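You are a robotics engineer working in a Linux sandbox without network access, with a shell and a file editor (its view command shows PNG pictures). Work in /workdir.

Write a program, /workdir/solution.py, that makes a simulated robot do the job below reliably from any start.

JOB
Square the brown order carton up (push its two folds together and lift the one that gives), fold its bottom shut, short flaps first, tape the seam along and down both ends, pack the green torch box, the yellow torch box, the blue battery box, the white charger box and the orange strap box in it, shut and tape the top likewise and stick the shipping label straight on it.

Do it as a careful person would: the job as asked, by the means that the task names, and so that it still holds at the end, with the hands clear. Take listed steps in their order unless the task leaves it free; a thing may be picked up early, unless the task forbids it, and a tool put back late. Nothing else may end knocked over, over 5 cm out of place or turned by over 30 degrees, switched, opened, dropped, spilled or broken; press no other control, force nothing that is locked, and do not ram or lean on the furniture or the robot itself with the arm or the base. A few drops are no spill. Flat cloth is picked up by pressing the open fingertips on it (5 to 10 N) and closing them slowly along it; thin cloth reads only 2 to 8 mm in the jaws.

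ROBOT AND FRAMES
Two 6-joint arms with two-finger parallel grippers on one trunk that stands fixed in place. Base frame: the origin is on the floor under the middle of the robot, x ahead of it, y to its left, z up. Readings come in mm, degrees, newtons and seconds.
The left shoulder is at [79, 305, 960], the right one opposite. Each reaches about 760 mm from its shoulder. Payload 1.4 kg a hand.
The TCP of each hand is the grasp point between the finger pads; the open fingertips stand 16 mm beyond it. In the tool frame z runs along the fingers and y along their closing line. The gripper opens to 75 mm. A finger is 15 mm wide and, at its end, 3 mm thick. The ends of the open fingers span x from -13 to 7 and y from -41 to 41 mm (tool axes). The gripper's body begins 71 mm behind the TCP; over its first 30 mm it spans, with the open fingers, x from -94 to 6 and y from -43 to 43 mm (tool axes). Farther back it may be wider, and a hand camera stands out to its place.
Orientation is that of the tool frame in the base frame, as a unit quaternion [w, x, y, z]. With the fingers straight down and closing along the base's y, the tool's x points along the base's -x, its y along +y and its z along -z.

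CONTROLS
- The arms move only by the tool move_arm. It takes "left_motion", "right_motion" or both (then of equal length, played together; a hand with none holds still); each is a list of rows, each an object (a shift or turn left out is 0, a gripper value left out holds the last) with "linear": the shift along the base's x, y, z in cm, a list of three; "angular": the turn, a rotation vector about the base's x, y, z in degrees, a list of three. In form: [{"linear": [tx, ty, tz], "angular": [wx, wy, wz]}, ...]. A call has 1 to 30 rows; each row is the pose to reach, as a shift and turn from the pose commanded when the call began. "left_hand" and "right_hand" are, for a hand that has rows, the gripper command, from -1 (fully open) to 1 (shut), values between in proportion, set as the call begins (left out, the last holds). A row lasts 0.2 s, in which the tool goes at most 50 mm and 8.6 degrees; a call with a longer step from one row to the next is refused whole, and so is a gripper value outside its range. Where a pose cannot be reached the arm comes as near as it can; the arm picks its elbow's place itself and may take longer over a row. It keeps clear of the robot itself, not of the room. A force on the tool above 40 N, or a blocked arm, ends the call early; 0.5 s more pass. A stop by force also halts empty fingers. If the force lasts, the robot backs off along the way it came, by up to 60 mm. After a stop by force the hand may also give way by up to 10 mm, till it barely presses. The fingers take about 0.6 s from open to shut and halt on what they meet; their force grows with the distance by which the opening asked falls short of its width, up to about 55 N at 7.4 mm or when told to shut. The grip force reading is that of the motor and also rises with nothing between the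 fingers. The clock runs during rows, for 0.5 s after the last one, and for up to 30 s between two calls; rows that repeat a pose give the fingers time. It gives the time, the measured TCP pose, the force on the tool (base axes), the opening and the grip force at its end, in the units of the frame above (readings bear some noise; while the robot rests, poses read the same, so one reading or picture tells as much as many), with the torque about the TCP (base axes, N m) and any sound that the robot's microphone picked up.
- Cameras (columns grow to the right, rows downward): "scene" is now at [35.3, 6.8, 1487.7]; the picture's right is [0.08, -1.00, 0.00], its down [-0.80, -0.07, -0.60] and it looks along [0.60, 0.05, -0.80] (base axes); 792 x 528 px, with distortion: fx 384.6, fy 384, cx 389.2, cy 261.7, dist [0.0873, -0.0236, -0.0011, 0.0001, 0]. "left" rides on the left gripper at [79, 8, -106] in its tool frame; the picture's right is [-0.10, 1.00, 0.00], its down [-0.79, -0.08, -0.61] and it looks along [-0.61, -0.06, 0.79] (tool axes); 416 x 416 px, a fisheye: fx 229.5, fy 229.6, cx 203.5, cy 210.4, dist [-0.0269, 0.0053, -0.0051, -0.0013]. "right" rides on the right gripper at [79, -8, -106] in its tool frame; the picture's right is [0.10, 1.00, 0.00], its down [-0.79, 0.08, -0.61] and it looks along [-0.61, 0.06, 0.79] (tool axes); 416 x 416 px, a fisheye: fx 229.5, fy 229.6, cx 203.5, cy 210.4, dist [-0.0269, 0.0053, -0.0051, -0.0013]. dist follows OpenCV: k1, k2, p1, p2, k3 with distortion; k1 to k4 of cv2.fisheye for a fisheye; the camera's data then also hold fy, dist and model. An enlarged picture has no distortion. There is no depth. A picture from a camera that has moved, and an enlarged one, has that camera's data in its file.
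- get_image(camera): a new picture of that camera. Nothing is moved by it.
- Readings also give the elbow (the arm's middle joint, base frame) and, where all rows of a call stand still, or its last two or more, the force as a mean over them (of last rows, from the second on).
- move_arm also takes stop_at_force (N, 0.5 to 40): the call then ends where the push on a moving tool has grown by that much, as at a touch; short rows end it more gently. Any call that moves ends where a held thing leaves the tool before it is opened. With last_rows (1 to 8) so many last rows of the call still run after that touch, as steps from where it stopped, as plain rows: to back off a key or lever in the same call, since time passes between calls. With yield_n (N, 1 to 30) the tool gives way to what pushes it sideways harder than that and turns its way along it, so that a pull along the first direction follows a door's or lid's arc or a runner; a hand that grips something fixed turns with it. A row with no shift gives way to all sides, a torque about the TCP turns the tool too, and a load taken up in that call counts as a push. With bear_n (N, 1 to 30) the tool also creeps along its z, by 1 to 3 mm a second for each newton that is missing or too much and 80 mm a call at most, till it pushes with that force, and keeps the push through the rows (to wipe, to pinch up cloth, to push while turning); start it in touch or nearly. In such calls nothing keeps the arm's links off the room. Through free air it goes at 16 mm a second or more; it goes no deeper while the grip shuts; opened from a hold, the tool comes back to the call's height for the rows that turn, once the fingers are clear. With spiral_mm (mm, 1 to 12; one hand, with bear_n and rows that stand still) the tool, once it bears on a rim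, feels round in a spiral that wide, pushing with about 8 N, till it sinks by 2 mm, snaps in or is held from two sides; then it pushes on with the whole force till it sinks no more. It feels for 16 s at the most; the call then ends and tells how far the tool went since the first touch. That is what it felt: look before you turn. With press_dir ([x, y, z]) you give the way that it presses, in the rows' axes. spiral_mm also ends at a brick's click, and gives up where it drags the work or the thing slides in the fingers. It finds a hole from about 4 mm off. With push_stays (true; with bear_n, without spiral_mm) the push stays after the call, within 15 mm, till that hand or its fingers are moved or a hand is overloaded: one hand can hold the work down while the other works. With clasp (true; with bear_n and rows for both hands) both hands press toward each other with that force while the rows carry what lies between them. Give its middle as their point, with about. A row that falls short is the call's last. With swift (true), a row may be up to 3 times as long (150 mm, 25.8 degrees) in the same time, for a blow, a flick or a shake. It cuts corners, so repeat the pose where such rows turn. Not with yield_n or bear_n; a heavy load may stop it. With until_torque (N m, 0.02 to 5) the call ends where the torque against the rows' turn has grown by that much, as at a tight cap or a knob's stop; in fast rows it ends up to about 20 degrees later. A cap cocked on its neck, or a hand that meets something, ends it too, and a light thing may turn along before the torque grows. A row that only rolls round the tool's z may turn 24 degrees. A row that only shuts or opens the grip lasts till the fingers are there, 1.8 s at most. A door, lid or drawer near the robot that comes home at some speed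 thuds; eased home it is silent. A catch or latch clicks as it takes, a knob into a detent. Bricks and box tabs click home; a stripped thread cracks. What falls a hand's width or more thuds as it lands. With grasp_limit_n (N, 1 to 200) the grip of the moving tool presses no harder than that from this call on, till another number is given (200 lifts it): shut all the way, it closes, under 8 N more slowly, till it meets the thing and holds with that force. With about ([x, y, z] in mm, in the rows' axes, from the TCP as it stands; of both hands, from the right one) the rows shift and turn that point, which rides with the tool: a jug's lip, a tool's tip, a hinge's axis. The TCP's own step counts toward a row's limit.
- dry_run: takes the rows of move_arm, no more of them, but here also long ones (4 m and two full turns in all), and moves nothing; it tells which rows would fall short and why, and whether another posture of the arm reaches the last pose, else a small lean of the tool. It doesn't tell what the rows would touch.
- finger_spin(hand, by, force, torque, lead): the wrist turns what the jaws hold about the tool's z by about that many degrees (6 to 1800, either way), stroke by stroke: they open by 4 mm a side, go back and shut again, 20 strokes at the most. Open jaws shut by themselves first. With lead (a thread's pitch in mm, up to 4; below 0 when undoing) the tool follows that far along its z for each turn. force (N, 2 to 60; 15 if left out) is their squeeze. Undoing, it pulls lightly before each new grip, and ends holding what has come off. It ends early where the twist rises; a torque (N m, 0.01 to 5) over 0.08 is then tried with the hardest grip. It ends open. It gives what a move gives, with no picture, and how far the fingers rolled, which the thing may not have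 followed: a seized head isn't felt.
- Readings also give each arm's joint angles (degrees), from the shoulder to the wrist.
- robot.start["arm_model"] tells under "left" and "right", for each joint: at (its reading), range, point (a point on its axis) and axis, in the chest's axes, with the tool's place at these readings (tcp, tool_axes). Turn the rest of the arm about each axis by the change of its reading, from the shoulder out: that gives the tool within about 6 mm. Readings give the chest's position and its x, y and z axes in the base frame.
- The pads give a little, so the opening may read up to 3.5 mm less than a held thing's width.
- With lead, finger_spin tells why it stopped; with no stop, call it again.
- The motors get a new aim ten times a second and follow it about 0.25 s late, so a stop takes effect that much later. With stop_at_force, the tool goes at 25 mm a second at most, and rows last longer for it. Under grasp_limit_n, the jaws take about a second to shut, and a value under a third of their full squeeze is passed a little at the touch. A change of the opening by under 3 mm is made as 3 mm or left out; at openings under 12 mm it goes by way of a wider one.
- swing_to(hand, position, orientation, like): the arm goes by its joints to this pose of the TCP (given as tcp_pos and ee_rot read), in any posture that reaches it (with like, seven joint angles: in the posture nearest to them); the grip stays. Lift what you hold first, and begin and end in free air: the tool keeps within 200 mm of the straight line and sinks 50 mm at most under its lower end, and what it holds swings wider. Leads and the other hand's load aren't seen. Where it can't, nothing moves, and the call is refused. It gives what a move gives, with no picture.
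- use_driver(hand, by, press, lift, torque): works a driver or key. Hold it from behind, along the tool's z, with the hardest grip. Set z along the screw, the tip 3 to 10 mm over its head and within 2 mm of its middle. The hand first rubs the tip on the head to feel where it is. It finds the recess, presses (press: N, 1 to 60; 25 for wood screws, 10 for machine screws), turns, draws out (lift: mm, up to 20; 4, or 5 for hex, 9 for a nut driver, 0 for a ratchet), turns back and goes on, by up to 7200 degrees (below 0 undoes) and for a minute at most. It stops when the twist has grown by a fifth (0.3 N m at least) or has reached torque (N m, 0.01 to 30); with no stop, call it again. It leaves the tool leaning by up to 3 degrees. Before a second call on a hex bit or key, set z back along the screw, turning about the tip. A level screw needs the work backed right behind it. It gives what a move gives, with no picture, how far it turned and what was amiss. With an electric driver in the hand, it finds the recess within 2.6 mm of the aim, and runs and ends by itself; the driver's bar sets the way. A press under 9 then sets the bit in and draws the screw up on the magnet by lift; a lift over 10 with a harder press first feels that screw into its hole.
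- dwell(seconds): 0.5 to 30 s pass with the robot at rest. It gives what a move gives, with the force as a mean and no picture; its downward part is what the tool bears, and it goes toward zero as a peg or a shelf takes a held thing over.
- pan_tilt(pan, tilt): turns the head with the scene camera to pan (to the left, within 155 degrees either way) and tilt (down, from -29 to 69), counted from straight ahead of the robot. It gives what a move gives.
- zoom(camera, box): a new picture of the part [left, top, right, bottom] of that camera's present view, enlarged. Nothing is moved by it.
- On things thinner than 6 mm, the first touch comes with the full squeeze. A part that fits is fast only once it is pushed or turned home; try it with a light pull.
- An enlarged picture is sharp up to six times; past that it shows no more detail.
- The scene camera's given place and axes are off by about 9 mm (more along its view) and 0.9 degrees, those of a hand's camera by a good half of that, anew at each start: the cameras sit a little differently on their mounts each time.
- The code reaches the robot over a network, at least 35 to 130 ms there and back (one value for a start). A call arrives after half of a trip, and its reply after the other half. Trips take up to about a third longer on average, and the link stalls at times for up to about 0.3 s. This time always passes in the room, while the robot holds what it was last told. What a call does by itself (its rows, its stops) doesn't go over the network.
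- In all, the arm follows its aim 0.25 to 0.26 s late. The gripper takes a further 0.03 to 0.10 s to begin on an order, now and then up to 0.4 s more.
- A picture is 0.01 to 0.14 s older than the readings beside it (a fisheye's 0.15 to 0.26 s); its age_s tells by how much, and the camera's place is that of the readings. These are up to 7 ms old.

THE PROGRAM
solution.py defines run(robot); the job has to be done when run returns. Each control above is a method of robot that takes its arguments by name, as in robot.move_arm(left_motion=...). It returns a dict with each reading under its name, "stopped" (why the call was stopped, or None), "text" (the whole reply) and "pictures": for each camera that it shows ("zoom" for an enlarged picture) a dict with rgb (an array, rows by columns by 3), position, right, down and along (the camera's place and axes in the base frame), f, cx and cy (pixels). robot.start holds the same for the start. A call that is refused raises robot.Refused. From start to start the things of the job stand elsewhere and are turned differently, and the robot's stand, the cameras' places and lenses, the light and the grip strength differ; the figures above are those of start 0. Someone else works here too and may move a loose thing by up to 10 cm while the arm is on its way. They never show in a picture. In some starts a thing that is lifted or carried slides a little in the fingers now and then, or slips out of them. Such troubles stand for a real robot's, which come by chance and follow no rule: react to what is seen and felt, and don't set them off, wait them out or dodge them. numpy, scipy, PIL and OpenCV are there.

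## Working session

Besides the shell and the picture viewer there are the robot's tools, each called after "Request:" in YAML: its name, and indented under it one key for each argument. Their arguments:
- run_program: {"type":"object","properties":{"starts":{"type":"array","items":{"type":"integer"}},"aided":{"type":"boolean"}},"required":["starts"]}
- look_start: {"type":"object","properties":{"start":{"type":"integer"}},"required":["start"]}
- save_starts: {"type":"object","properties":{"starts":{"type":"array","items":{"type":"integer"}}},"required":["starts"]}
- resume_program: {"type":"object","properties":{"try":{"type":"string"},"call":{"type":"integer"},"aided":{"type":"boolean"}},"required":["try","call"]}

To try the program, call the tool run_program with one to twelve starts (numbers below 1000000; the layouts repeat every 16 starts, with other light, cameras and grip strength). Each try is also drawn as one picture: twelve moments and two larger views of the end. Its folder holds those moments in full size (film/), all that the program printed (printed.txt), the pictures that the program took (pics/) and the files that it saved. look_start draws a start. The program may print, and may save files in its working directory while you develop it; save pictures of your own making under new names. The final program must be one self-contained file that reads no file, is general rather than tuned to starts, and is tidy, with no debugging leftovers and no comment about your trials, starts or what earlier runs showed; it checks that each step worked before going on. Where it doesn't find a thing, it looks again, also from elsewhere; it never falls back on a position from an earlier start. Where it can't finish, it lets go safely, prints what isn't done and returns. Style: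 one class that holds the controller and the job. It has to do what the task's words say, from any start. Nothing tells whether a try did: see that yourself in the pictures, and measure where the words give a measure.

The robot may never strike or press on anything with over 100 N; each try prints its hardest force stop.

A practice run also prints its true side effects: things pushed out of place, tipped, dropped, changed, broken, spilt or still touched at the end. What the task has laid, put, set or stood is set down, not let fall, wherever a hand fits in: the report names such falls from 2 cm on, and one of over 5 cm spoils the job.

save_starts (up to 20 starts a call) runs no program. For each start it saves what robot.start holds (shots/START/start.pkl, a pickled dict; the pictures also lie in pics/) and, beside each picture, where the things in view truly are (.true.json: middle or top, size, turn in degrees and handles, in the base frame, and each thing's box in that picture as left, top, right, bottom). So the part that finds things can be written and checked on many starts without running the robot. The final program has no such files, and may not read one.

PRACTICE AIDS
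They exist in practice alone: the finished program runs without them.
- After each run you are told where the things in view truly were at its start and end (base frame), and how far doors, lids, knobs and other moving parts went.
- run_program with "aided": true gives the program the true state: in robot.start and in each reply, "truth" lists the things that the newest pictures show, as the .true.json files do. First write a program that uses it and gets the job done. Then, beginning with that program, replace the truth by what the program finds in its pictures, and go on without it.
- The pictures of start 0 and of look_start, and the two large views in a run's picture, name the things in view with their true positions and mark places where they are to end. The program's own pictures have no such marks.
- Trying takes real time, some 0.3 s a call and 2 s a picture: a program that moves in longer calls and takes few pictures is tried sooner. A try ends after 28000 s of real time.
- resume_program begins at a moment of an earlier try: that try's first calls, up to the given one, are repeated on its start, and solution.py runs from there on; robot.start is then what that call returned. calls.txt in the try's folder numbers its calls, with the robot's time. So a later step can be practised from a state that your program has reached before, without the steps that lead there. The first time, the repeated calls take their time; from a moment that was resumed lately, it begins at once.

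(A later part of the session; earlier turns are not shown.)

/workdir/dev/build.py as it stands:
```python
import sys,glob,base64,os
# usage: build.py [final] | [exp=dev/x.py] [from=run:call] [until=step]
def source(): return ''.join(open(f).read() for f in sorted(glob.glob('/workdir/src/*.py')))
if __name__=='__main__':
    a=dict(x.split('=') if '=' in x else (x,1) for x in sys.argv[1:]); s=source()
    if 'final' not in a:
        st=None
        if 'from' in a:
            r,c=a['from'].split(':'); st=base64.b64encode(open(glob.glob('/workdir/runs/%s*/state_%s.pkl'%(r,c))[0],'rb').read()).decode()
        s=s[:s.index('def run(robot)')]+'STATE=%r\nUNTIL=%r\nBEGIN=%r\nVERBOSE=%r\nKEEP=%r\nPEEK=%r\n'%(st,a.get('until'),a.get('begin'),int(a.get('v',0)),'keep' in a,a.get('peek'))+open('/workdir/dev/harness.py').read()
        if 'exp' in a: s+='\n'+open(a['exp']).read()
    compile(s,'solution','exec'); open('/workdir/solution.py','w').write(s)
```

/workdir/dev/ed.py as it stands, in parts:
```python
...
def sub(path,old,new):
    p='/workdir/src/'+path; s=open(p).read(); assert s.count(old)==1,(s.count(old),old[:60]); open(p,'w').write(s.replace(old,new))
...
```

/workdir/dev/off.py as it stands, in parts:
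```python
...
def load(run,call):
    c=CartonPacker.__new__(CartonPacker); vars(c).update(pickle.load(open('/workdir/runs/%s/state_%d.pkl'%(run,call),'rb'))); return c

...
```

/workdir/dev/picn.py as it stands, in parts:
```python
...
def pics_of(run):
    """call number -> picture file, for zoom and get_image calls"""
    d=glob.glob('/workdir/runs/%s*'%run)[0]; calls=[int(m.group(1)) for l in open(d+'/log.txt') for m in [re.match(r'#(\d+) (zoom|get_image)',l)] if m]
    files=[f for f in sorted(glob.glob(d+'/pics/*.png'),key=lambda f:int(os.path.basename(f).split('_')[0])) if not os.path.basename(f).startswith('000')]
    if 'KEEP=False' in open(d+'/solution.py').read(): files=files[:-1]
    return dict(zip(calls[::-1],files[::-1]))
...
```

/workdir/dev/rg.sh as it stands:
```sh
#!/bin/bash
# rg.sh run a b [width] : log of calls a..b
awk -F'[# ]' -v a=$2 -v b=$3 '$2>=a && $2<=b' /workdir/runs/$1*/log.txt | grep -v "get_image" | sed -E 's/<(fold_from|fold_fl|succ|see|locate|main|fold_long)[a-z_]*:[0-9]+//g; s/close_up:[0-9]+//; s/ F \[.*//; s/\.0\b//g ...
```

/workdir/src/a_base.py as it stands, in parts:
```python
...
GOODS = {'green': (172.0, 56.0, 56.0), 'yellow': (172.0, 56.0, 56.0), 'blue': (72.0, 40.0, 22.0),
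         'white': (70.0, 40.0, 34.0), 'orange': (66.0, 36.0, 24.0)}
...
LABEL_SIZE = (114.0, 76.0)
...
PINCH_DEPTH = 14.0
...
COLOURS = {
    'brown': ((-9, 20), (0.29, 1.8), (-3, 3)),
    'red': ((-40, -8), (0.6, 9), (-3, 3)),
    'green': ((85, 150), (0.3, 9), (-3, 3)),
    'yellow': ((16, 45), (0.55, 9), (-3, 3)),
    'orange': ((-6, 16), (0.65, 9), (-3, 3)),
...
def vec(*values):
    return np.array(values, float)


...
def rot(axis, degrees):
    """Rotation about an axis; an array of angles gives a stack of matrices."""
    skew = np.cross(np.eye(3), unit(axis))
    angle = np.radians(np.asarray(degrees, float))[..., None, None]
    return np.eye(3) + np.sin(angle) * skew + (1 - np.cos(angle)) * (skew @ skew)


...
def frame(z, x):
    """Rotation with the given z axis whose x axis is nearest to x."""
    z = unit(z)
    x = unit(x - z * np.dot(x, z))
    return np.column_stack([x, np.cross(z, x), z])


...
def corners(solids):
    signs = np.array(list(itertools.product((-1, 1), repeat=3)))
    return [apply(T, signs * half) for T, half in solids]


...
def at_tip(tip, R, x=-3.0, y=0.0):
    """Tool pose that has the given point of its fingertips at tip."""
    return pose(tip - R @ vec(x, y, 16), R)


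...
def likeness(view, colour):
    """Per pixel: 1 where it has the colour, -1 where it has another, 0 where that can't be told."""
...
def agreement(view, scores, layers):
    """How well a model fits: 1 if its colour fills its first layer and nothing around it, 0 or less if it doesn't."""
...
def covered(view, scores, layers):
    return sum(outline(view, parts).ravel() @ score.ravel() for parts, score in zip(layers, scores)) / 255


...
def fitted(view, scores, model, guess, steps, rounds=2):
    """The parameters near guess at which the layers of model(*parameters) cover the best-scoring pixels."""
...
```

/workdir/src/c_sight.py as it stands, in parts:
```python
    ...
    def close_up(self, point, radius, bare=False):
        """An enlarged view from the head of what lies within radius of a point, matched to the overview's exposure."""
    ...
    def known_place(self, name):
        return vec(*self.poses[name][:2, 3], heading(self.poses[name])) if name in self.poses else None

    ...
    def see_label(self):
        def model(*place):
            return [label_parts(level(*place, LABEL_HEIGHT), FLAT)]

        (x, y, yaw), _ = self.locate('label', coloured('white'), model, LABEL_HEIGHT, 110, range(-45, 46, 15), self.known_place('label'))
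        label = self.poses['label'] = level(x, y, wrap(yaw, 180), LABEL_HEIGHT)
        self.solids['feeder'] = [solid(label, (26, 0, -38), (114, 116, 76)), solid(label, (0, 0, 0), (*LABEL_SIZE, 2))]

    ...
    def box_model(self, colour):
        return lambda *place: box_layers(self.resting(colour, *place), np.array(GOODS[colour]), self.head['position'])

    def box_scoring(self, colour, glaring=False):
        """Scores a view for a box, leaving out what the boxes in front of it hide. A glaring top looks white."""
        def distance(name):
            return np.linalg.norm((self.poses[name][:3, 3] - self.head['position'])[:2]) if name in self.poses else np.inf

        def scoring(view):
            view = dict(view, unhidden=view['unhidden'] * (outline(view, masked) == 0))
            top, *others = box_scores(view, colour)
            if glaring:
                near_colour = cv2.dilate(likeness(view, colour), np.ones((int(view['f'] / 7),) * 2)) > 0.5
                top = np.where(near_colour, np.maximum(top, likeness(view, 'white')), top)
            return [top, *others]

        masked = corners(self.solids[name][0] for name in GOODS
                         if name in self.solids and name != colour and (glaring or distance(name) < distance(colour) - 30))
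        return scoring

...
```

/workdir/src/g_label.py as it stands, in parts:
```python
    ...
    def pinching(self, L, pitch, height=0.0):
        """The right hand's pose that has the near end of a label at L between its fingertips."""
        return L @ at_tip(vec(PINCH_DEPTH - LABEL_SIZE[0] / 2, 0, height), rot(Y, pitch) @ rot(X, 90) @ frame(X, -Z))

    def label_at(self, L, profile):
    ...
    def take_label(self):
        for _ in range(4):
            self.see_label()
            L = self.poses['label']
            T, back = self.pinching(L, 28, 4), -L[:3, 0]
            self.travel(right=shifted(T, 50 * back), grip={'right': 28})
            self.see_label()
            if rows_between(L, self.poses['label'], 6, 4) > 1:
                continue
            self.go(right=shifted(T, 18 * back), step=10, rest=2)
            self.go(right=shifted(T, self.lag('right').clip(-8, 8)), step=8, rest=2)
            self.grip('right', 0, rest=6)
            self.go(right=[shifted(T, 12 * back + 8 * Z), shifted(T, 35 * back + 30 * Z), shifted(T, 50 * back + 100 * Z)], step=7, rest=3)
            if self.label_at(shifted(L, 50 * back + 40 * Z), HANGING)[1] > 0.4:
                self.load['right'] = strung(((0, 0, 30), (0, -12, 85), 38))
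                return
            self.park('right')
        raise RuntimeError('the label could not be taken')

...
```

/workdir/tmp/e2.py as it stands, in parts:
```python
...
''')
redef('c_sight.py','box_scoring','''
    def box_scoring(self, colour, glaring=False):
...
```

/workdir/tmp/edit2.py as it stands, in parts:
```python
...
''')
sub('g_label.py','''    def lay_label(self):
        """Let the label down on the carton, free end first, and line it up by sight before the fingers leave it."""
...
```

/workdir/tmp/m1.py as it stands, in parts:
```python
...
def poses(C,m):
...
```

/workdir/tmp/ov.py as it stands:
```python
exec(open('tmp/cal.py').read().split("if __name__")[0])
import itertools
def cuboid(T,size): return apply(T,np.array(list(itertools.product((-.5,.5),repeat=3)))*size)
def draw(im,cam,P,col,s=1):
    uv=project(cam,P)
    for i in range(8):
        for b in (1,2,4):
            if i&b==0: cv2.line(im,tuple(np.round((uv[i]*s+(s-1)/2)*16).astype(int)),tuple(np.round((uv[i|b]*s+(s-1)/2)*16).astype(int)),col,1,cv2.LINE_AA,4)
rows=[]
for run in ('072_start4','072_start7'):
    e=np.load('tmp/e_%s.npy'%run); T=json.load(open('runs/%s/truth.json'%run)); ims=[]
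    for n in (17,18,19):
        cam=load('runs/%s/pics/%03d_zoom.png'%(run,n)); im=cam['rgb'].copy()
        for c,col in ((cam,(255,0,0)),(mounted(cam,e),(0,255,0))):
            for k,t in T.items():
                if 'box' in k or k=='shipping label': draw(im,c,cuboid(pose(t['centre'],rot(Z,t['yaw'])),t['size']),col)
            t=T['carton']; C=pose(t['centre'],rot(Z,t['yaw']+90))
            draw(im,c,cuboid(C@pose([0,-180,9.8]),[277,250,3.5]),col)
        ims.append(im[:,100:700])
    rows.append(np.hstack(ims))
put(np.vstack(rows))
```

View /workdir/tmp/s.png

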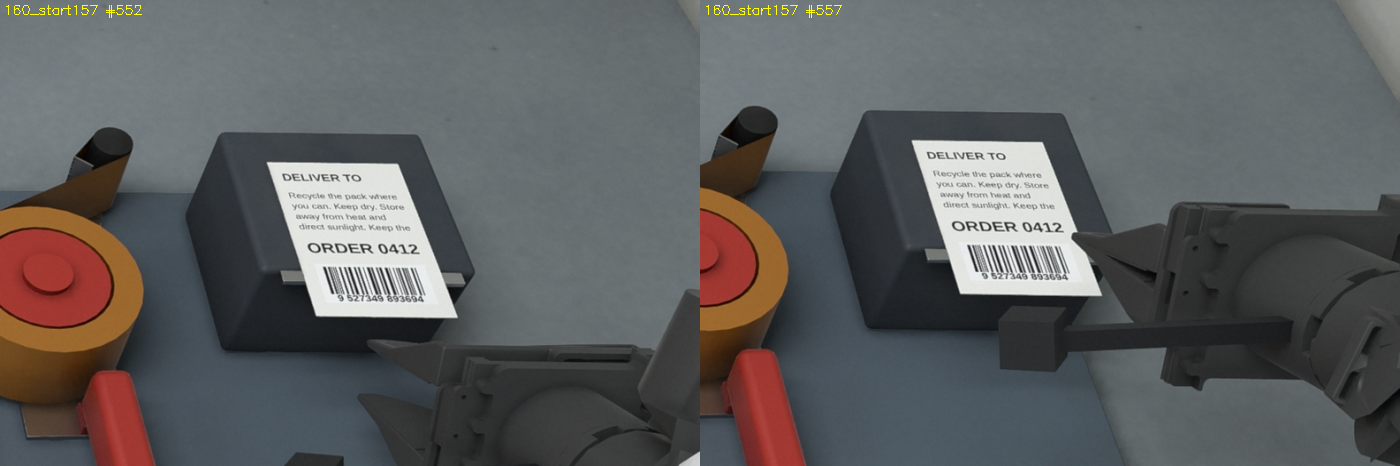

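```bash
cd /workdir && grep -n "def gauge_droop" -A22 src/d_carton.py; grep -n "def clasped" -A16 src/d_carton.py; grep -n "PINCH_DEPTH\|LABEL_SIZE =\|LABEL_HEIGHT\|HANGING\|LANDING\|LANDED" src/a_base.py; grep -n "def at_tip" -A6 src/a_base.py; cat dev/ov.py | head -30
```

```text
115:    def gauge_droop(self):
116-        """Feel the top of the lying tube. Clasped off its middle, it would shear or swing round."""
117-        def on_top(height, apart=-28):
118-            return self.clasped(apply(self.body(), X * (WIDTH / 2 + CARD + 5 + height)), self.place[2], 25, 0, apart)
119-
120-        self.reach_for(lambda: on_top(55), self.see_carton, grip=dict.fromkeys(HANDS, FULL_OPENING))
121-        felt = self.feel_down(on_top(3), step=8)
122-        self.droop = {hand: np.clip(self.droop[hand] + felt[hand][2] + 3, -35, 35) for hand in HANDS}
123-        self.go_both([on_top(35), on_top(35, 50), on_top(-30, 50)], step=18, rest=0)
124-
125-    def balance_point(self):
126-        return apply(self.body(), Z * 15 * ((self.lower == SHUT) - (self.upper == SHUT)))
127-
128-    def clasp_way(self, goal, turn, pitch, heavy=False):
129-        """Arguments of clasped along the way that takes the carton to goal, turning it forward by a right angle or not at all."""
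130-        start, yaw, force = self.balance_point(), self.place[2], 10 if heavy else 6
131-        ahead = ((np.vstack(corners(self.solids['carton'])) - start) @ rot(Z, yaw)[:, 0]).max()
132-        lift = 28 if turn else 0 if heavy else 12
133-
134-        def stage(share, rise, *squeeze):
135-            gone, angle = min(1, 2 * share), 90 * turn * share
136-            height = (rot(Y, -angle) @ vec(ahead, 0, start[2] - TABLE))[2]
137-            return (vec(*(start[:2] + gone * (goal[:2] - start[:2])), TABLE + height + rise), yaw + gone * (goal[2] - yaw), pitch + angle, *squeeze)
104:    def clasped(self, middle, yaw, pitch, force, apart=0.0):
105-        """Both hands pressing the outer face of an open finger on the carton's end walls."""
106-        W, pair = pose(middle, rot(Z, yaw) @ rot(Y, pitch)), {}
107-        for hand, side in SIDE.items():
108-            tip = vec(0, side * (LENGTH / 2 + 2 + apart), 0)
109-            R = frame(rot(Z, -25 * side) @ X, -Z)
110-            T = W @ at_tip(tip, R, x=1, y=-side * (FULL_OPENING / 2 + 3))
111-            T = shifted(T, self.droop[hand] * np.cos(np.radians(pitch - 25)) * Z)
112-            pair[hand] = loaded(hand, T, (0.6 * Z * (force > 0) - side * force * W[:3, 1], apply(W, tip)))
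113-        return pair
114-
115-    def gauge_droop(self):
116-        """Feel the top of the lying tube. Clasped off its middle, it would shear or swing round."""
117-        def on_top(height, apart=-28):
118-            return self.clasped(apply(self.body(), X * (WIDTH / 2 + CARD + 5 + height)), self.place[2], 25, 0, apart)
119-
120-        self.reach_for(lambda: on_top(55), self.see_carton, grip=dict.fromkeys(HANDS, FULL_OPENING))
47:LABEL_SIZE = (114.0, 76.0)
48:LABEL_HEIGHT = BOARD_TOP + 75.0
49:PINCH_DEPTH = 14.0
51:LANDED = ((-57, 9), (-35, 3), (-5, 0), (57, 0))
52:LANDING = ((-56, 29), (-22, 15), (18, 4), (55, 0))
53:HANGING = ((-55, 67), (-22, 49), (8, 24), (32, -2))
294:def at_tip(tip, R, x=-3.0, y=0.0):
295-    """Tool pose that has the given point of its fingertips at tip."""
296-    return pose(tip - R @ vec(x, y, 16), R)
297-
298-
299-# ---------------------------------------------------------------- the things
300-
# overlay: python3 dev/ov.py run call... : picture | score with the estimate (red) after that call
exec(open('/workdir/dev/off.py').read())
def near_view(run,call):
    c=load(run,call-1); v=view_of(run,call,c)
    class R:
        Refused=Exception
    c.call=lambda *a,**k:{'pictures':{'zoom':dict(view_of(run,call,type('o',(),{'mount':np.zeros(6)})))}}
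    return c
if __name__=='__main__':
    run=sys.argv[1]; rows=[]
    for call in map(int,sys.argv[2:]):
        c=near_view(run,call); v=c.close_up(vec(*c.place[:2],c.body((0,0,0))[2,3]),260); d=load(run,call)
        im=v['rgb'][...,::-1].copy(); s=likeness(v,'brown'); sc=cv2.cvtColor((127+127*s).astype(np.uint8),cv2.COLOR_GRAY2BGR)
        for sol,col in ((d.carton_at(),(0,0,255)),(c.solids['card'],(255,0,0))):
            cn,_=cv2.findContours((outline(v,corners(sol))>127).astype(np.uint8),cv2.RETR_EXTERNAL,cv2.CHAIN_APPROX_NONE)
            for x in (im,sc): cv2.drawContours(x,cn,-1,col,1)
        rows.append(np.vstack([im,sc]))
    cv2.imwrite('tmp/s.png',np.hstack(rows)); print(np.hstack(rows).shape)
```

```bash
cd /workdir && for s in 144 145 147 148 150 151 152 154 155 157 158 159; do echo "== $s: $(grep -h 'gauge_droop\|droop' runs/160_start$s/log.txt | grep -v '^#[0-9]* move' | tail -1 | cut -c1-100)"; grep -h 'label_at \|take_label:204[56]' runs/160_start$s/log.txt | grep -v zoom | head -3 | cut -c1-170; done
```

```text
== 144: #87 gauge_droop:1239<turn_carton:1304 r p [ 431.2 -247.9  910.1] lag [ 0.6  0.  -1.9] F [0.8 0.2 1.7
== 145: #91 gauge_droop:1239<turn_carton:1304 r p [ 429.2 -224.8  915.7] lag [-0.2 -0.8 -1.7] F [0.1 0.  2.2
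#553 take_label:2045<lay_label:2068 r p [ 467.9 -367.8  836.3] lag [-0.3  0.7 -1.9] F [0.2 0.6 0.3] w 27.7 q [-25  29 146 -54  64  75]
#554 take_label:2046<lay_label:2068 r p [ 484.7 -366.8  834.9] lag [ 0.6  1.9 -2.4] F [-1.6  0.5  0.8] w 27.7 q [-24  31 142 -53  65  76]
#557 label_at [ 486.2 -369.   863. ] 0.2 fit 0.69 ([482.0, -365.0, 888.0], -88.0, 44) None
== 147: #91 gauge_droop:1239<turn_carton:1304 r p [ 437.1 -245.3  912.1] lag [-0.5  0.3 -1.4] F [ 0.9 -0.1  
#511 take_label:2045<lay_label:2068 r p [ 547.9 -407.7  835.9] lag [ 1.9  0.  -1.5] F [-1.4  0.   1.1] w 27.8 q [-24  38 126 -44  69  78]
#512 take_label:2046<lay_label:2068 r p [ 567.8 -407.3  834.6] lag [ 1.9 -0.3 -1.7] F [-1.2  0.2  0. ] w 27.8 q [-23  40 121 -42  70  79]
#515 label_at [ 560.2 -414.6  863. ] -7.0 fit 0.42 ([562.0, -410.0, 887.0], -94.0, 44) (array([446.8, -30. , 790. ]), 5.0)
== 148: #88 gauge_droop:1239<turn_carton:1304 r p [ 436.4 -319.2  900.4] lag [-0.1  0.2 -0.4] F [-0.3 -0.7  
#583 take_label:2045<lay_label:2068 r p [ 476.6 -470.7  836.5] lag [ 1.   0.  -2.1] F [-2.1  0.2  1.4] w 27.9 q [-36  33 137 -48  64  75]
#584 take_label:2046<lay_label:2068 r p [ 495.2 -473.5  833.8] lag [ 1.2  0.6 -1.4] F [0.1 0.3 0.9] w 27.9 q [-35  35 132 -47  65  76]
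#587 label_at [ 498.9 -484.8  863. ] -16.7 fit 0.62 ([493.0, -468.0, 896.0], -100.0, 42) (array([454.6, -23.2, 790. ]), 2.0)
== 150: #86 gauge_droop:1239<turn_carton:1304 r p [ 438.9 -310.8  913. ] lag [-0.1  0.1 -3.1] F [ 0.3 -0.4  
#600 take_label:2045<lay_label:2068 r p [ 443.2 -463.1  836.1] lag [ 0.6 -0.1 -1.6] F [-0.1 -0.1  0.7] w 27.8 q [-40  30 142 -48  57  70]
#601 take_label:2046<lay_label:2068 r p [ 460.9 -463.6  835.3] lag [ 1.5 -0.6 -2.5] F [-1.  -1.   0.8] w 27.8 q [-39  32 138 -47  59  71]
#604 label_at [ 462.5 -465.8  863. ] -5.2 fit 0.77 ([456.0, -463.0, 890.0], -95.0, 43) (array([467.4, -46.7, 790. ]), 8.0)
== 151: #91 gauge_droop:1239<turn_carton:1304 r p [ 433.1 -243.8  898.2] lag [ 0.4  0.2 -1.1] F [0.5 0.3 1.6
#561 take_label:2045<lay_label:2068 r p [ 486.2 -413.9  834.7] lag [ 0.1  1.4 -0.2] F [-0.4  0.6  1.5] w 27.8 q [-28  31 142 -53  70  79]
#562 take_label:2046<lay_label:2068 r p [ 504.3 -414.   834.9] lag [ 0.1  1.3 -0.6] F [-0.8  0.6  0.1] w 27.8 q [-26  33 138 -51  72  80]
#565 label_at [ 515.  -422.3  863. ] -8.1 fit 0.77 ([498.0, -415.0, 900.0], -97.0, 41) (array([446.8, -49. , 790. ]), 5.0)
== 152: #95 gauge_droop:1239<turn_carton:1304 r p [ 428.9 -150.   907. ] lag [-0.1 -1.1 -1.9] F [-0.4  0.9  
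#549 take_label:2045<lay_label:2068 r p [ 395.  -361.4  836.3] lag [ 0.5  0.3 -1.8] F [ 0.2 -0.7  0.2] w 27.7 q [-29  23 164 -66  65  75]
#550 take_label:2046<lay_label:2068 r p [ 414.1 -361.4  834.8] lag [-0.   0.7 -2.2] F [0.1 0.  1.8] w 27.7 q [-27  25 160 -65  67  77]
#553 label_at [ 422.8 -368.   863. ] -9.5 fit 0.67 ([408.0, -360.0, 901.0], -93.0, 42) (array([448.7, -21.4, 790. ]), 4.0)
== 154: #89 gauge_droop:1239<turn_carton:1304 r p [ 437.1 -169.3  903.3] lag [ 0.5 -0.3 -1.6] F [-0.4  0.5  
#560 take_label:2045<lay_label:2068 r p [ 556.5 -322.7  836.7] lag [ 1.3  0.8 -2.2] F [-1.6 -1.   1.1] w 27.8 q [-10  36 131 -49  82  86]
#561 take_label:2046<lay_label:2068 r p [ 575.7 -321.7  834.4] lag [ 1.3  0.2 -2.2] F [-1.   1.2  1.3] w 27.8 q [-10  38 126 -47  83  86]
#564 label_at [ 581.5 -318.7  863. ] 3.7 fit 0.80 ([569.0, -322.0, 894.0], -89.0, 41) (array([456. ,  27.4, 790. ]), 6.0)
== 155: #90 gauge_droop:1239<turn_carton:1304 r p [ 432.8 -220.6  895.1] lag [ 0.6 -0.9 -2.4] F [-0.7 -0.2  
#536 take_label:2045<lay_label:2068 r p [ 487.4 -372.7  836. ] lag [ 1.8  0.2 -1.5] F [-0.4 -0.1  0.6] w 27.7 q [-20  30 146 -57  77  83]
#537 take_label:2046<lay_label:2068 r p [ 501.6 -374.3  834.1] lag [ 7.4  0.2 -1.1] F [-11.1  -0.8   5.5] w 27.7 q [-20  32 142 -55  78  83]
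#540 label_at [ 496.5 -338.8  863. ] 37.2 fit 0.17 ([564.0, -381.0, 823.0], -96.0, 0) None
== 157: #91 gauge_droop:1239<turn_carton:1304 r p [ 431.  -242.5  925.2] lag [-0.7 -0.9 -1.8] F [-1.7  0.1  
#553 take_label:2045<lay_label:2068 r p [ 549.9 -418.   829.3] lag [ 4.6 -0.5  5.5] F [-2.   0.6 -0.8] w 27.6 q [-25  39 124 -41  69  78]
#554 take_label:2046<lay_label:2068 r p [ 570.1 -418.9  830.2] lag [ 7.2 -0.4 10.4] F [-1.7 -0.6 -0.6] w 27.6 q [-24  41 118 -36  70  79]
#557 label_at [ 568.9 -363.9  863. ] 26.6 fit -0.15 ([628.0, -420.0, 823.0], -91.0, 0) (array([438.2, -34.2, 790. ]), 7.0)
== 158: #88 gauge_droop:1239<turn_carton:1304 r p [ 432.1 -298.5  898.7] lag [-1.   0.8 -0.7] F [1.7 0.9 2.8
#515 take_label:2045<lay_label:2068 r p [ 474.4 -479.2  837.3] lag [ 0.3  0.9 -2.8] F [-0.7  0.3  0.8] w 27.9 q [-42  36 125 -30  47  60]
#516 take_label:2046<lay_label:2068 r p [ 491.2 -475.6  834.1] lag [ 1.5  0.9 -2.3] F [-0.1  0.3 -0.4] w 27.9 q [-40  38 122 -31  49  62]
#519 label_at [ 503.4 -474.   863. ] 9.2 fit 0.88 ([490.0, -476.0, 897.0], -81.0, 41) (array([449.9, -51.9, 790. ]), 10.0)
== 159: #89 gauge_droop:1239<turn_carton:1304 r p [ 410.3 -204.4  908.1] lag [-1.2  0.7 -1. ] F [0.4 1.1 1.2
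#573 take_label:2045<lay_label:2068 r p [ 420.8 -373.3  835.8] lag [-0.6  1.  -1.4] F [-1.3  0.2  1.9] w 27.7 q [-30  25 156 -60  62  73]
#574 take_label:2046<lay_label:2068 r p [ 436.7 -370.3  833.8] lag [ 0.9 -0.2 -0.7] F [-0.7 -0.4 -0.1] w 27.7 q [-28  27 153 -59  64  75]
#577 label_at [ 450.7 -373.7  863. ] 0.3 fit 0.86 ([435.0, -369.0, 898.0], -89.0, 41) (array([449.6, -26.2, 790. ]), 2.0)
```

```bash
cd /workdir && cat dev/off.py | head -40; cat dev/ed.py; cat > tmp/dr.py <<'EOF'
exec(open('/workdir/dev/off.py').read())
for s in (144,145,147,148,150,151,152,154,155,157,158,159):
    c=load('160_start%d'%s,200); print(s,{h:round(float(v)) for h,v in c.droop.items()},end='; ')
EOF
python3 tmp/dr.py
```

```text
# offline: state + picture of a call
import sys,glob,pickle,json,re,os
sys.path.insert(0,'/workdir/dev')
from build import source
exec(source())
np.set_printoptions(precision=2,suppress=True,linewidth=200)
from picn import pics_of
def load(run,call):
    c=CartonPacker.__new__(CartonPacker); vars(c).update(pickle.load(open('/workdir/runs/%s/state_%d.pkl'%(run,call),'rb'))); return c

def view_of(run,call,c):
    f=pics_of(run)[call]; j=json.load(open(f[:-3]+'json')); v={k:np.array(x) if isinstance(x,list) else x for k,x in j.items()}
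    v['rgb']=cv2.imread(f)[...,::-1].copy(); return remounted(v,c.mount)
import time
class Fake:
    """ideal arms: they reach every row"""
    class Refused(Exception): pass
    def __init__(s):
        s.T={h:forward(h,PARKED) for h in HANDS}; s.w={h:0. for h in HANDS}; s.hook=None; s.clock=0.; s.start=s.reply()
    def reply(s):
        r=dict(stopped=None,text='',clock=s.clock)
        for h in HANDS:
            x,y,z,w=Rotation.from_matrix(s.T[h][:3,:3]).as_quat(); r.update({h+'_tcp_pos':s.T[h][:3,3].copy(),h+'_ee_rot':[w,x,y,z],h+'_grip_width':s.w[h],h+'_joint angles':[0]*7,h+'_ft_force':[0,0,0]})
        return r
    def move_arm(s,**k):
        A=dict(s.T); hands=[h for h in HANDS if h+'_motion' in k]
        for h in hands:
            if h+'_hand' in k: s.w[h]=(1-k[h+'_hand'])*37.5
        for i in range(len(k[hands[0]+'_motion'])):
            for h in hands:
                row=k[h+'_motion'][i]; s.T[h]=pose(A[h][:3,3]+10*np.array(row['linear']),from_rotvec(row['angular'])@A[h][:3,:3])
            s.clock+=.2
            if s.hook: s.hook(hands)
        s.clock+=.5; return s.reply()
    def __getattr__(s,n): return lambda **k:s.reply()
import re,sys
def sub(path,old,new):
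    p='/workdir/src/'+path; s=open(p).read(); assert s.count(old)==1,(s.count(old),old[:60]); open(p,'w').write(s.replace(old,new))
def redef(path,name,new):
    """replace a whole def (module level or method) by new text"""
    p='/workdir/src/'+path; s=open(p).read(); m=re.search(r'^( *)def %s\(.*?(?=^\1(?:def |class |# -|[A-Z_]+ = )|^(?:def |class |# -)|\Z)'%name,s,re.S|re.M); assert m,name
    tail='\n\n' if m.group(1) else '\n\n\n'
    open(p,'w').write(s[:m.start()]+(new.strip('\n')+tail if new else '')+s[m.end():])
144 {'left': -4, 'right': 7}; 145 {'left': -26, 'right': 12}; 147 {'left': -21, 'right': 9}; 148 {'left': 11, 'right': -1}; 150 {'left': 15, 'right': 8}; 151 {'left': -13, 'right': -4}; 152 {'left': -4, 'right': 4}; 154 {'left': 5, 'right': 0}; 155 {'left': 9, 'right': -9}; 157 {'left': -35, 'right': 22}; 158 {'left': -4, 'right': -3}; 159 {'left': 13, 'right': 5}; 
```

```bash
cd /workdir && bash dev/rg.sh 160_start144 196 262 170
```

```text
#196 travel:841<lay_gun:1552 r p 481.4 -355. 830.2 lag 9.3 -8.1 11.6
#197 lay_gun:1553<tape_seam:1799 r p 479.6 -355.9 769.3 lag 0.9 -0.5 -3. 
#198 grip:748<lay_gun:1555 r p 479.6 -355.1 769.6 lag 0.9 -1.3 -3.3
#199 lay_gun:1557<tape_seam:1799 r p 478.9 -355.6 847.5 lag 1.7 -0.8 3.8
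#200 travel:841<park:853 l p 117.9 566. 1049.2 lag -2.1 0.8 -0.4
#201 travel:841<park:853 r p 116.2 -567.6 1048.6 lag -0.3 0.7 0.3
#202 zoom 361 -2 879 -89 90 
#202 see_carton 455.6 -0.6 1.8 90 err 3.1 -0.2 -0.8 0.8 0
#203 zoom <tape_shows:1770 361 -2 879 -89 90 
#204 travel:841<ends:2298 l p 403.2 198.6 930.4 lag -0.2 -1.2 0.3
#206 travel:841<park:853 l p 115.3 566.2 1046.8 lag 0.6 0.7 2.1
#207 travel:841<ends:2298 r p 438.6 -206.4 938.7 lag 0.6 -0.4 -0.5
#209 travel:841<park:853 r p 116.7 -567.4 1049.2 lag -0.8 0.5 -0.3
#209 STEP 6 tip it over t=427
#210 travel:841<reach_for:1145 l p 454.2 198.4 877. lag -0.7 -0.6 -2.3
#211 travel:841<reach_for:1145 r p 461.4 -200.8 885.6 lag -2.1 1.9 -0.6
#212 zoom 361 -2 879 -89 90 kbf 90 fbf 90.3 lbf 90 ltf 0.4 lw 91.7 rbf 90 rtf 0.5 
#212 see_carton 455.7 -0.9 1.8 90 err 3.2 -2.4 -0.8 1.1 91.7
#213 carry_carton:1278<turn_carton:1310 l p 453.3 167.2 863.6 lag -5.5 -26. 9.3
#213 carry_carton:1278<turn_carton:1310 r p 462.3 -167.7 872.6 lag -6.5 25.2 8.6
#215 carry_carton:1279<turn_carton:1310 l p 385.8 210.9 836.7 lag -0.8 -19.5 0.3
#215 carry_carton:1279<turn_carton:1310 r p 386.5 -124.7 832.3 lag -0.1 23.3 6.4
#216 carry_carton:1280<turn_carton:1310 l p 385. 211.8 831.8 lag -0.4 -7. -1.4
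#216 carry_carton:1280<turn_carton:1310 r p 386.2 -126.2 827.3 lag -0.7 11.4 4.5
#217 carry_carton:1281<turn_carton:1310 l p 384. 242.2 837.8 lag 1.1 1.1 2.5
#217 carry_carton:1281<turn_carton:1310 r p 384.2 -152.6 839.2 lag 0.9 -1.2 2. 
#218 zoom 401 39 925 -90 180 kbf 89.9 fbf 90.2 lbf 89.9 ltf 0.4 lw 91.7 rbf 89.9 rtf 0.4 
#218 see_carton 402.3 38.8 0.1 90 err 0.8 -2.7 0. -0.1 91.7
#218 STEP 7 stand it upright t=452
#219 travel:841<reach_for:1145 l p 390.2 238.9 844.4 lag -0.5 -1.7 0.3
#220 travel:841<reach_for:1145 r p 390.8 -160.2 854.5 lag -0.3 0.6 0.6
#221 zoom 401 39 925 -90 180 kbf 89.9 fbf 90.2 lbf 89.9 ltf 0.4 lw 91.7 rbf 89.9 rtf 0.4 
#221 see_carton 402.6 38.5 -0.2 90 err 1.1 -3. 0. -0.4 91.7
#222 carry_carton:1278<turn_carton:1310 l p 389.9 206.4 831.7 lag -5.1 -21.3 6.7
#222 carry_carton:1278<turn_carton:1310 r p 391.6 -128.7 845.6 lag -4.4 25. 12.6
#224 carry_carton:1279<turn_carton:1310 l p 383.5 237.4 806.4 lag 1.5 -20.9 2.4
#224 carry_carton:1279<turn_carton:1310 r p 387.2 -98.1 802. lag -0.6 22. 7.8
#225 carry_carton:1280<turn_carton:1310 l p 383.5 238.6 805.1 lag 1. -8.7 -2.8
#225 carry_carton:1280<turn_carton:1310 r p 386.7 -99.4 800.4 lag -1.3 9.8 2.4
#226 carry_carton:1281<turn_carton:1310 l p 383.6 266.9 810.6 lag 1.3 1.6 1.5
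#226 carry_carton:1281<turn_carton:1310 r p 383.6 -127.2 810.3 lag 1.2 -1.3 1.9
#227 zoom 477 66 790 -90 90 kbf 89.9 fbf 90.1 lbf 89.9 ltf 0.4 lw 91.7 rbf 89.9 rtf 0.4 
#227 see_carton 385.5 68.5 -0.7 90 err -0. -0. 0. -0.9 91.7
#227 STEP 8 pack the green box t=475
#228 travel:841<park:853 l p 116.7 566.9 1047.4 lag -0.7 0.1 1.5
#229 travel:841<park:853 r p 116.4 -568. 1046.9 lag -0.5 1.2 2. 
#230 zoom 477 66 790 -90 90 
#230 see_box green 661.7 456.8 776. err -1.3 -1.2 0. -0.1
#231 zoom 477 66 790 -90 90 
#231 see_box orange 425.8 410. 760. err -1.2 -2. 0. 0.3
#232 travel:841<slide_box:1870 l p 446.1 419.2 813.9 lag -0.3 -0.8 -1.4
#233 slide_box:1871<make_way:1852 l p 443.5 417.8 781.2 lag -6.5 -2.7 -6.4
#234 slide_box:1877<make_way:1852 l p 407.4 410.2 767.5 lag -1. -1.5 0.6
#235 slide_box:1878<make_way:1852 l p 437.3 415.8 829.8 lag 2.1 0.9 2.8
#236 travel:841<park:853 l p 116.6 566.8 1047.1 lag -0.6 0.2 1.8
#237 zoom 477 66 790 -90 90 
#238 zoom <guesses:927 477 66 790 -90 90 
#239 zoom 477 66 790 -90 90 
#240 zoom 477 66 790 -90 90 
#240 see_box orange 475.6 -22.8 752. err 94.6 -420.8 -6. -8.4
#241 zoom 477 66 790 -90 90 
#241 see_box blue 485. 475.6 759. err -1. -0.4 0. -0.2
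#242 travel:841<slide_box:1870 l p 507.5 484.7 812.3 lag -0.5 -0.3 -1.8
#243 slide_box:1871<make_way:1852 l p 504.7 484. 779.3 lag -7.2 -4. -9. 
#244 slide_box:1877<make_way:1852 l p 458.8 471.7 771.6 lag -11. -4.3 -8. 
#245 slide_box:1878<make_way:1852 l p 479.3 477. 828.6 lag 2.2 0.8 2. 
#246 travel:841<park:853 l p 115.7 566.8 1047.2 lag 0.3 0.1 1.7
#247 zoom 477 66 790 -90 90 
#247 see_box blue 436.5 460.5 759. err -0.5 -1.5 0. -0.3
#248 zoom 477 66 790 -90 90 
#248 see_box white 504.8 373. 765. err -1.2 -1. 0. 1.1
#249 travel:841<slide_box:1870 l p 526.3 379.5 823. lag 0.5 2.4 -0.5
#250 slide_box:1871<make_way:1852 l p 525.4 379.7 790.7 lag -7.8 -0.2 -7.8
#251 slide_box:1877<make_way:1852 l p 475.7 371.2 780.2 lag -6.9 -2.2 -3.4
#252 slide_box:1878<make_way:1852 l p 499.7 374.9 839.3 lag 1.6 0.3 3.3
#253 travel:841<park:853 l p 115.1 566.1 1047.8 lag 0.8 0.9 1.1
#254 zoom 477 66 790 -90 90 
#254 see_box white 450.5 361.9 765. err -1.5 -1.1 0. 0.8
#255 zoom 477 66 790 -90 90 
#255 see_box yellow 573.4 439.3 776. err -0.6 -1.7 0. 0.1
#256 travel:841<slide_box:1870 l p 602.3 448.9 846.6 lag 0.9 1.3 -2.1
#257 slide_box:1871<make_way:1852 l p 602.6 448.7 812.5 lag -8.6 -1.9 -10.9
#258 slide_box:1877<make_way:1852 l p 531.7 432.9 805.2 lag -13.1 -4.4 -9. 
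#259 slide_box:1878<make_way:1852 l p 549.5 436.5 860. lag 1.5 0.1 4.6
#260 travel:841<park:853 l p 115.6 566.6 1047.8 lag 0.3 0.3 1.1
#261 zoom 477 66 790 -90 90 
#261 see_box yellow 499.7 422.5 776. err -1.3 -1.5 0. 0
#262 zoom 477 66 790 -90 90 
#262 see_box green 661.3 456.6 776. err -1.7 -1.4 0. -0
```

```bash
cd /workdir && python3 dev/picn.py 2 640 160_start144:231,237,238,240; grep -n "def box_scores" -A22 src/a_base.py; grep -n "def likeness" -A22 src/a_base.py; grep -n "^COLOURS" -A16 src/a_base.py; cat tmp/gl3.py
```

```text
560:def box_scores(view, colour):
561-    """Scores for the layers of box_layers."""
562-    score, dark, pale = likeness(view, colour), likeness(view, 'dark'), likeness(view, 'white').clip(0)
563-    if colour == 'blue':
564-        score = np.maximum(score, likeness(view, 'pale blue'))
565-        score[in_large_patch(view, np.maximum(score, likeness(view, 'deep blue')) > 0, 6000)] = -1
566-    shaded = -0.3 * dark - 0.4 * pale if colour == 'white' else 0.7 * score.clip(0)
567-    return [np.maximum(score, 0.5 * (dark.clip(0) + pale - 1.2 * view['unhidden'])), 0.5 * (dark.clip(0) - score.clip(0)), shaded]
568-
569-
570-def outline(view, parts):
571-    """The picture's area that convex parts, each given by its points, cover together."""
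572-    cover = np.zeros(view['rgb'].shape[:2], np.uint8)
573-    for points in parts:
574-        hull = cv2.convexHull(np.round(16 * project(view, points).clip(-2000, 3000)).astype(np.int32))
575-        cv2.fillConvexPoly(cover, hull, 255, cv2.LINE_AA, 4)
576-    return cover
577-
578-
579-def agreement(view, scores, layers):
580-    """How well a model fits: 1 if its colour fills its first layer and nothing around it, 0 or less if it doesn't."""
581-    insides = [outline(view, parts) > 127 for parts in layers]
582-    whole = np.any(insides, 0).astype(np.uint8)
535:def likeness(view, colour):
536-    """Per pixel: 1 where it has the colour, -1 where it has another, 0 where that can't be told."""
537-    _, saturation, light = view['tones']
538-    score = np.ones_like(light)
539-    for values, (low, high), soft in zip(view['tones'], COLOURS[colour], (3, min(0.12, abs(COLOURS[colour][1][0]) / 2), 0.1)):
540-        score = np.minimum(score, np.minimum(values - low, high - values) / soft)
541-    score = score.clip(-1, 1)
542-    if colour == 'slate':
543-        score[(score < 0) & ((saturation > 0.1) | (light < -0.7) | (light > 0.25))] = 0
544-    elif colour not in ('brown', 'red'):
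545-        score = cv2.morphologyEx(score, cv2.MORPH_CLOSE, np.ones((view['print'],) * 2))
546-    return score * view['unhidden']
547-
548-
549-def coloured(colour):
550-    return lambda view: [likeness(view, colour)]
551-
552-
553-def in_large_patch(view, mask, area):
554-    """Per pixel: whether it belongs to a patch of the mask that covers more than an area on the table."""
555-    _, labels, stats, middles = cv2.connectedComponentsWithStats(mask.astype(np.uint8))
556-    depths = (on_plane(view, middles, TABLE) - view['position']) @ view['along']
557-    return mask & (stats[:, cv2.CC_STAT_AREA] * (depths / view['f']) ** 2 > area)[labels]
67:COLOURS = {
68-    'brown': ((-9, 20), (0.29, 1.8), (-3, 3)),
69-    'red': ((-40, -8), (0.6, 9), (-3, 3)),
70-    'green': ((85, 150), (0.3, 9), (-3, 3)),
71-    'yellow': ((16, 45), (0.55, 9), (-3, 3)),
72-    'orange': ((-6, 16), (0.65, 9), (-3, 3)),
73-    'tape': ((-4, 20), (0.85, 9), (-3, 3)),
74-    'blue': ((165, 215), (0.24, 0.6), (-0.7, 3)),
75-    'pale blue': ((135, 215), (0.11, 0.6), (0.02, 3)),
76-    'deep blue': ((165, 215), (0.5, 9), (-3, 3)),
77-    'white': ((-999, 999), (-1, 0.27), (0.15, 3)),
78-    'dark': ((-999, 999), (-1, 0.4), (-9, -0.55)),
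79-    'slate': ((140, 220), (0.06, 0.24), (-0.95, -0.05)),
80-}
81-
82-
83-# ---------------------------------------------------------------- geometry
exec(open('dev/off.py').read())
run,call='159_start80',180
c=load(run,call-1); c.set_box('white',level(437,358,-78,765)); c.set_box('orange',level(385,400,-78,760))
def cl(control,**k):
    f=pics_of(run)[call]; v={k:np.array(x) if isinstance(x,list) else x for k,x in json.load(open(f[:-3]+'json')).items()}; v['rgb']=cv2.imread(f)[...,::-1].copy(); return {'pictures':{'zoom':v}}
c.call=cl; v=c.close_up(vec(365,395,765),85)
for g in (False,True):
    s=c.box_scoring('orange',g)(v); m=c.box_model('orange')
    p=max((fitted(v,s,m,vec(385,400,-78+t),(8,8,4)) for t in (0,180)),key=lambda p:covered(v,s,m(*p))); print(g,p,agreement(v,s,m(*p)))
```

View /workdir/tmp/s.png

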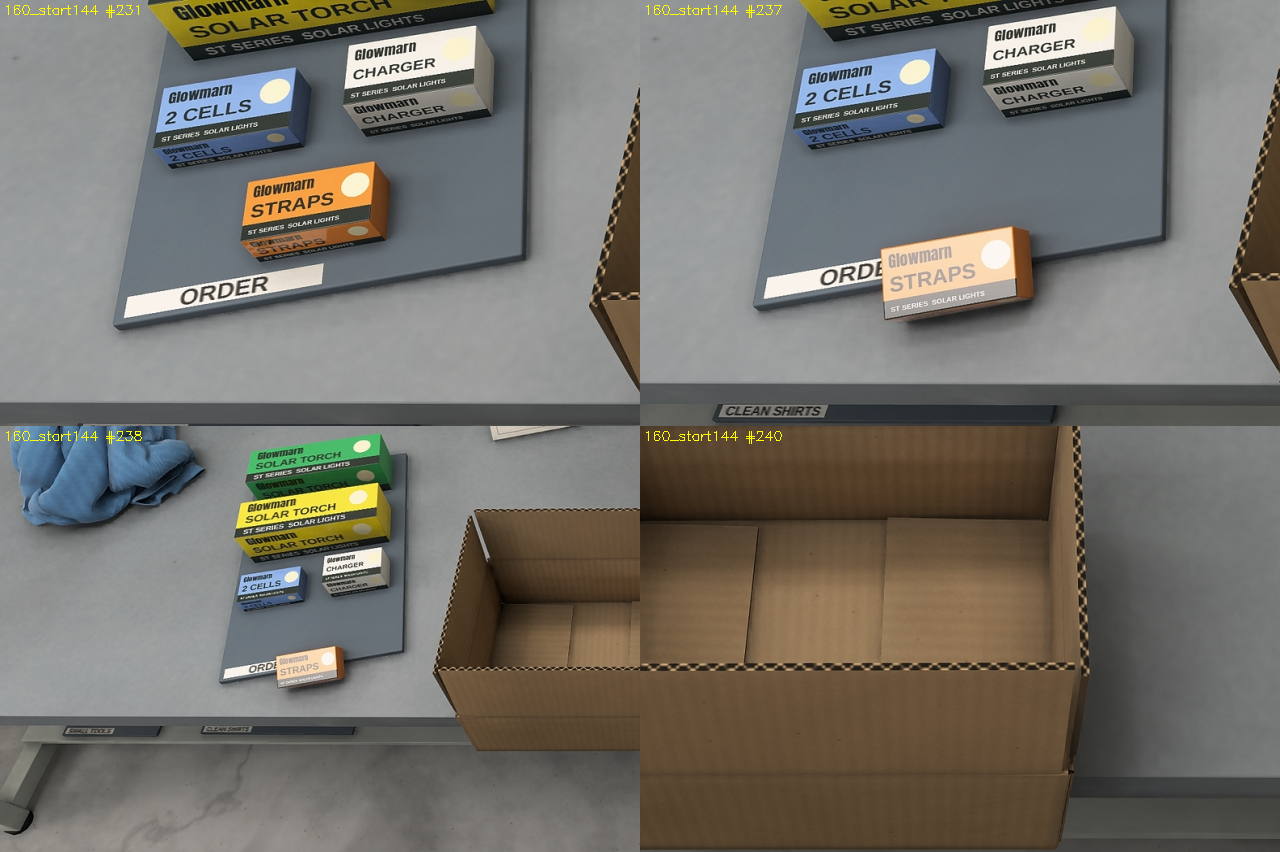

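```bash
cd /workdir && cat > tmp/gl4.py <<'EOF'
exec(open('dev/off.py').read())
run,call='160_start144',237
c=load(run,call-1)
def cl(control,**k):
    f=pics_of(run)[call]; v={k:np.array(x) if isinstance(x,list) else x for k,x in json.load(open(f[:-3]+'json')).items()}; v['rgb']=cv2.imread(f)[...,::-1].copy(); return {'pictures':{'zoom':v}}
c.call=cl; v=c.close_up(c.poses['orange'][:3,3],GOODS['orange'][0]/2+50)
print(c.known_place('orange'), v['rgb'].shape, GOODS)
k=v['rgb'].shape[1]/640
for name,(x,y) in dict(peach=(325,245),peach2=(345,280),side=(382,265),order=(150,283),white=(430,60),wside=(420,95),carton=(625,250),table=(450,330),spot=(355,254)).items():
    print(name,[round(float(t[int(y*k),int(x*k)]),2) for t in v['tones']])
for g in (False,True):
    s=c.box_scoring('orange',g)(v); m=c.box_model('orange')
    p=max((fitted(v,s,m,c.known_place('orange')+vec(0,0,t),(8,8,4)) for t in (0,180)),key=lambda p:covered(v,s,m(*p))); print(g,p,agreement(v,s,m(*p)))
EOF
python3 tmp/gl4.py; grep -n "def box_layers" -A16 src/a_base.py; sed -n 579,600p src/a_base.py
```

```text
[414.36 407.05 -78.67] (262, 396, 3) {'green': (172.0, 56.0, 56.0), 'yellow': (172.0, 56.0, 56.0), 'blue': (72.0, 40.0, 22.0), 'white': (70.0, 40.0, 34.0), 'orange': (66.0, 36.0, 24.0)}
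peach [2.37, 0.33, 0.34]
peach2 [1.29, 0.32, 0.3]
side [2.91, 1.2, -0.83]
order [-6.02, 0.07, 0.47]
white [54.52, 0.1, -0.81]
wside [21.07, 0.06, -0.78]
carton [5.9, 0.71, -1.12]
table [-14.57, 0.02, 0.01]
spot [-12.18, 0.05, 0.57]
False [384.69 380.79 106.19] -0.4452972114086151
True [383.01 387.47 104.83] 0.33248600363731384
386:def box_layers(T, size, eye):
387-    """A printed box as seen from eye: the coloured part of its top, its dark bands, the coloured parts of its sides."""
388-    length, width, height = size
389-    eye = apply(inverse(T), eye)
390-    x, y, _ = np.sign(eye) * size / 2
391-    bands, sides = [solid(T, (0, -0.375 * width, height / 2), (length, width / 4, 0))], []
392-    if abs(eye[0]) > length / 2:
393-        sides.append(solid(T, (x, 0, 0), (0, width, height)))
394-    if abs(eye[1]) > width / 2:
395-        sides.append(solid(T, (0, y, height / 8), (length, 0, 0.75 * height)))
396-        bands.append(solid(T, (0, y, -0.375 * height), (length, 0, height / 4)))
397-    return [corners([solid(T, (0, width / 8, height / 2), (length, 0.75 * width, 0))]), corners(bands), corners(sides)]
398-
399-
400-def label_parts(L, profile):
401-    edges = [apply(L, [(x, side * LABEL_SIZE[1] / 2, z) for side in (1, -1)]) for x, z in profile]
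402-    return [np.vstack(pair) for pair in zip(edges, edges[1:])]
def agreement(view, scores, layers):
    """How well a model fits: 1 if its colour fills its first layer and nothing around it, 0 or less if it doesn't."""
    insides = [outline(view, parts) > 127 for parts in layers]
    whole = np.any(insides, 0).astype(np.uint8)
    ring = cv2.dilate(whole, np.ones((11, 11))) > cv2.dilate(whole, np.ones((5, 5)))
    values = scores[0][insides[0]]
    return 1.15 * values.sum() / (np.abs(values).sum() + 0.15 * len(values) + 1) - 2 * scores[0][ring].clip(0).sum() / (ring.sum() + 1)


def covered(view, scores, layers):
    return sum(outline(view, parts).ravel() @ score.ravel() for parts, score in zip(layers, scores)) / 255


def in_sight(view, layers):
    """The share of a model's first layer that nothing of the robot hides."""
    cover = outline(view, layers[0])
    return (cover * view['unhidden']).sum() / (cover.sum() + 1)


def fitted(view, scores, model, guess, steps, rounds=2):
    """The parameters near guess at which the layers of model(*parameters) cover the best-scoring pixels."""
    steps, move = np.asarray(steps, float), np.zeros(len(steps))
```

```bash
cd /workdir && cat > tmp/e1.py <<'EOF'
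exec(open('dev/ed.py').read())
sub('a_base.py',"""    'tape': ((-4""","""    'pale orange': ((-10, 16), (0.14, 0.8), (0.1, 3)),
    'tape': ((-4""")
sub('a_base.py',"""    if colour == 'blue':
        score = np.maximum(score, likeness(view, 'pale blue'))
""","""    if 'pale ' + colour in COLOURS:
        score = np.maximum(score, likeness(view, 'pale ' + colour))
    if colour == 'blue':
""")
sub('c_sight.py','''leaving out what the boxes in front of it hide. A''','''leaving out the carton and the boxes in front of it. A''')
sub('c_sight.py',"""        masked = corners(self.solids[name][0] for name in GOODS
                         if name in self.solids and name != colour and (glaring or distance(name) < distance(colour) - 30))
""","""        hiding = [name for name in GOODS if name != colour and (glaring or distance(name) < distance(colour) - 30)]
        masked = corners(part for name in ('carton', *hiding) for part in self.solids.get(name, ()))
""")
sub('g_label.py',"""        return L @ at_tip(vec(PINCH_DEPTH - LABEL_SIZE[0] / 2, 0, height), rot(Y, pitch) @ rot(X, 90) @ frame(X, -Z))
""","""        tip = vec(PINCH_DEPTH - LABEL_SIZE[0] / 2, 0, height + self.droop['right'])
        return L @ at_tip(tip, rot(Y, pitch) @ rot(X, 90) @ frame(X, -Z))
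""")
sub('g_label.py',"""        for _ in range(4):
            self.see_label()
            L = self.poses['label']
            T, back = self.pinching(L, 28, 4), -L[:3, 0]
""","""        for height in (2, 2, 10, -6):
            self.see_label()
            L = self.poses['label']
            T, back = self.pinching(L, 28, height), -L[:3, 0]
""")
EOF
python3 tmp/e1.py && python3 tmp/gl4.py | tail -2; cat dev/build.py
```

```text
False [386.58 398.84 101.3 ] 0.9485623938553349
True [386.54 398.91 101.31] 0.9819617520383475
import sys,glob,base64,os
# usage: build.py [final] | [exp=dev/x.py] [from=run:call] [until=step]
def source(): return ''.join(open(f).read() for f in sorted(glob.glob('/workdir/src/*.py')))
if __name__=='__main__':
    a=dict(x.split('=') if '=' in x else (x,1) for x in sys.argv[1:]); s=source()
    if 'final' not in a:
        st=None
        if 'from' in a:
            r,c=a['from'].split(':'); st=base64.b64encode(open(glob.glob('/workdir/runs/%s*/state_%s.pkl'%(r,c))[0],'rb').read()).decode()
        s=s[:s.index('def run(robot)')]+'STATE=%r\nUNTIL=%r\nBEGIN=%r\nVERBOSE=%r\nKEEP=%r\nPEEK=%r\n'%(st,a.get('until'),a.get('begin'),int(a.get('v',0)),'keep' in a,a.get('peek'))+open('/workdir/dev/harness.py').read()
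        if 'exp' in a: s+='\n'+open(a['exp']).read()
    compile(s,'solution','exec'); open('/workdir/solution.py','w').write(s)
```

```bash
cd /workdir && cat dev/e98.py; cat > tmp/ends.py <<'EOF'
import glob,cv2,numpy as np,os,sys
run=sys.argv[1]; which=sys.argv[2]
ims=[]
for d in sorted(glob.glob('runs/%s_start*'%run)):
    fs=[f for f in sorted(glob.glob(d+'/pics/*_left.png')+glob.glob(d+'/pics/*_right.png'),key=lambda f:int(os.path.basename(f).split('_')[0])) if not os.path.basename(f).startswith('000')]
    print(d[-3:],[os.path.basename(f)[:-4] for f in fs],end=' ')
    fs=fs[:2] if which=='b' else fs[2:4]
    for f in fs:
        im=cv2.imread(f)[60:340,68:348].copy(); cv2.putText(im,d[-3:]+os.path.basename(f)[3:-4],(3,14),0,.5,(0,255,255),1); ims.append(im)
cols=6; ims+=[0*ims[0]]*(-len(ims)%cols); cv2.imwrite('tmp/s.png',np.vstack([np.hstack(ims[i:i+cols]) for i in range(0,len(ims),cols)]))
EOF
python3 tmp/ends.py 160 t
```

```text
_t=Dev.tape_seam
def _tape(s):
    _t(s)
    try: ends(s)
    except RuntimeError as e: s.say('ends failed',e); s.park()
Dev.tape_seam=_tape
144 ['238_left', '242_right'] 145 ['266_left', '269_right', '582_left', '585_right'] 147 ['260_left', '263_right', '538_left', '541_right'] 148 ['244_left', '248_right', '612_left', '615_right'] 150 ['248_left', '251_right', '629_left', '633_right'] 151 ['260_left', '263_right', '590_left', '594_right'] 152 ['276_left', '280_right', '576_left', '580_right'] 154 ['260_left', '264_right', '588_left', '591_right'] 155 ['255_left', '258_right', '564_left', '567_right'] 157 ['272_left', '275_right', '581_left', '584_right'] 158 ['250_left', '253_right', '543_left', '546_right'] 159 ['313_left', '316_right', '602_left', '605_right'] 
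```

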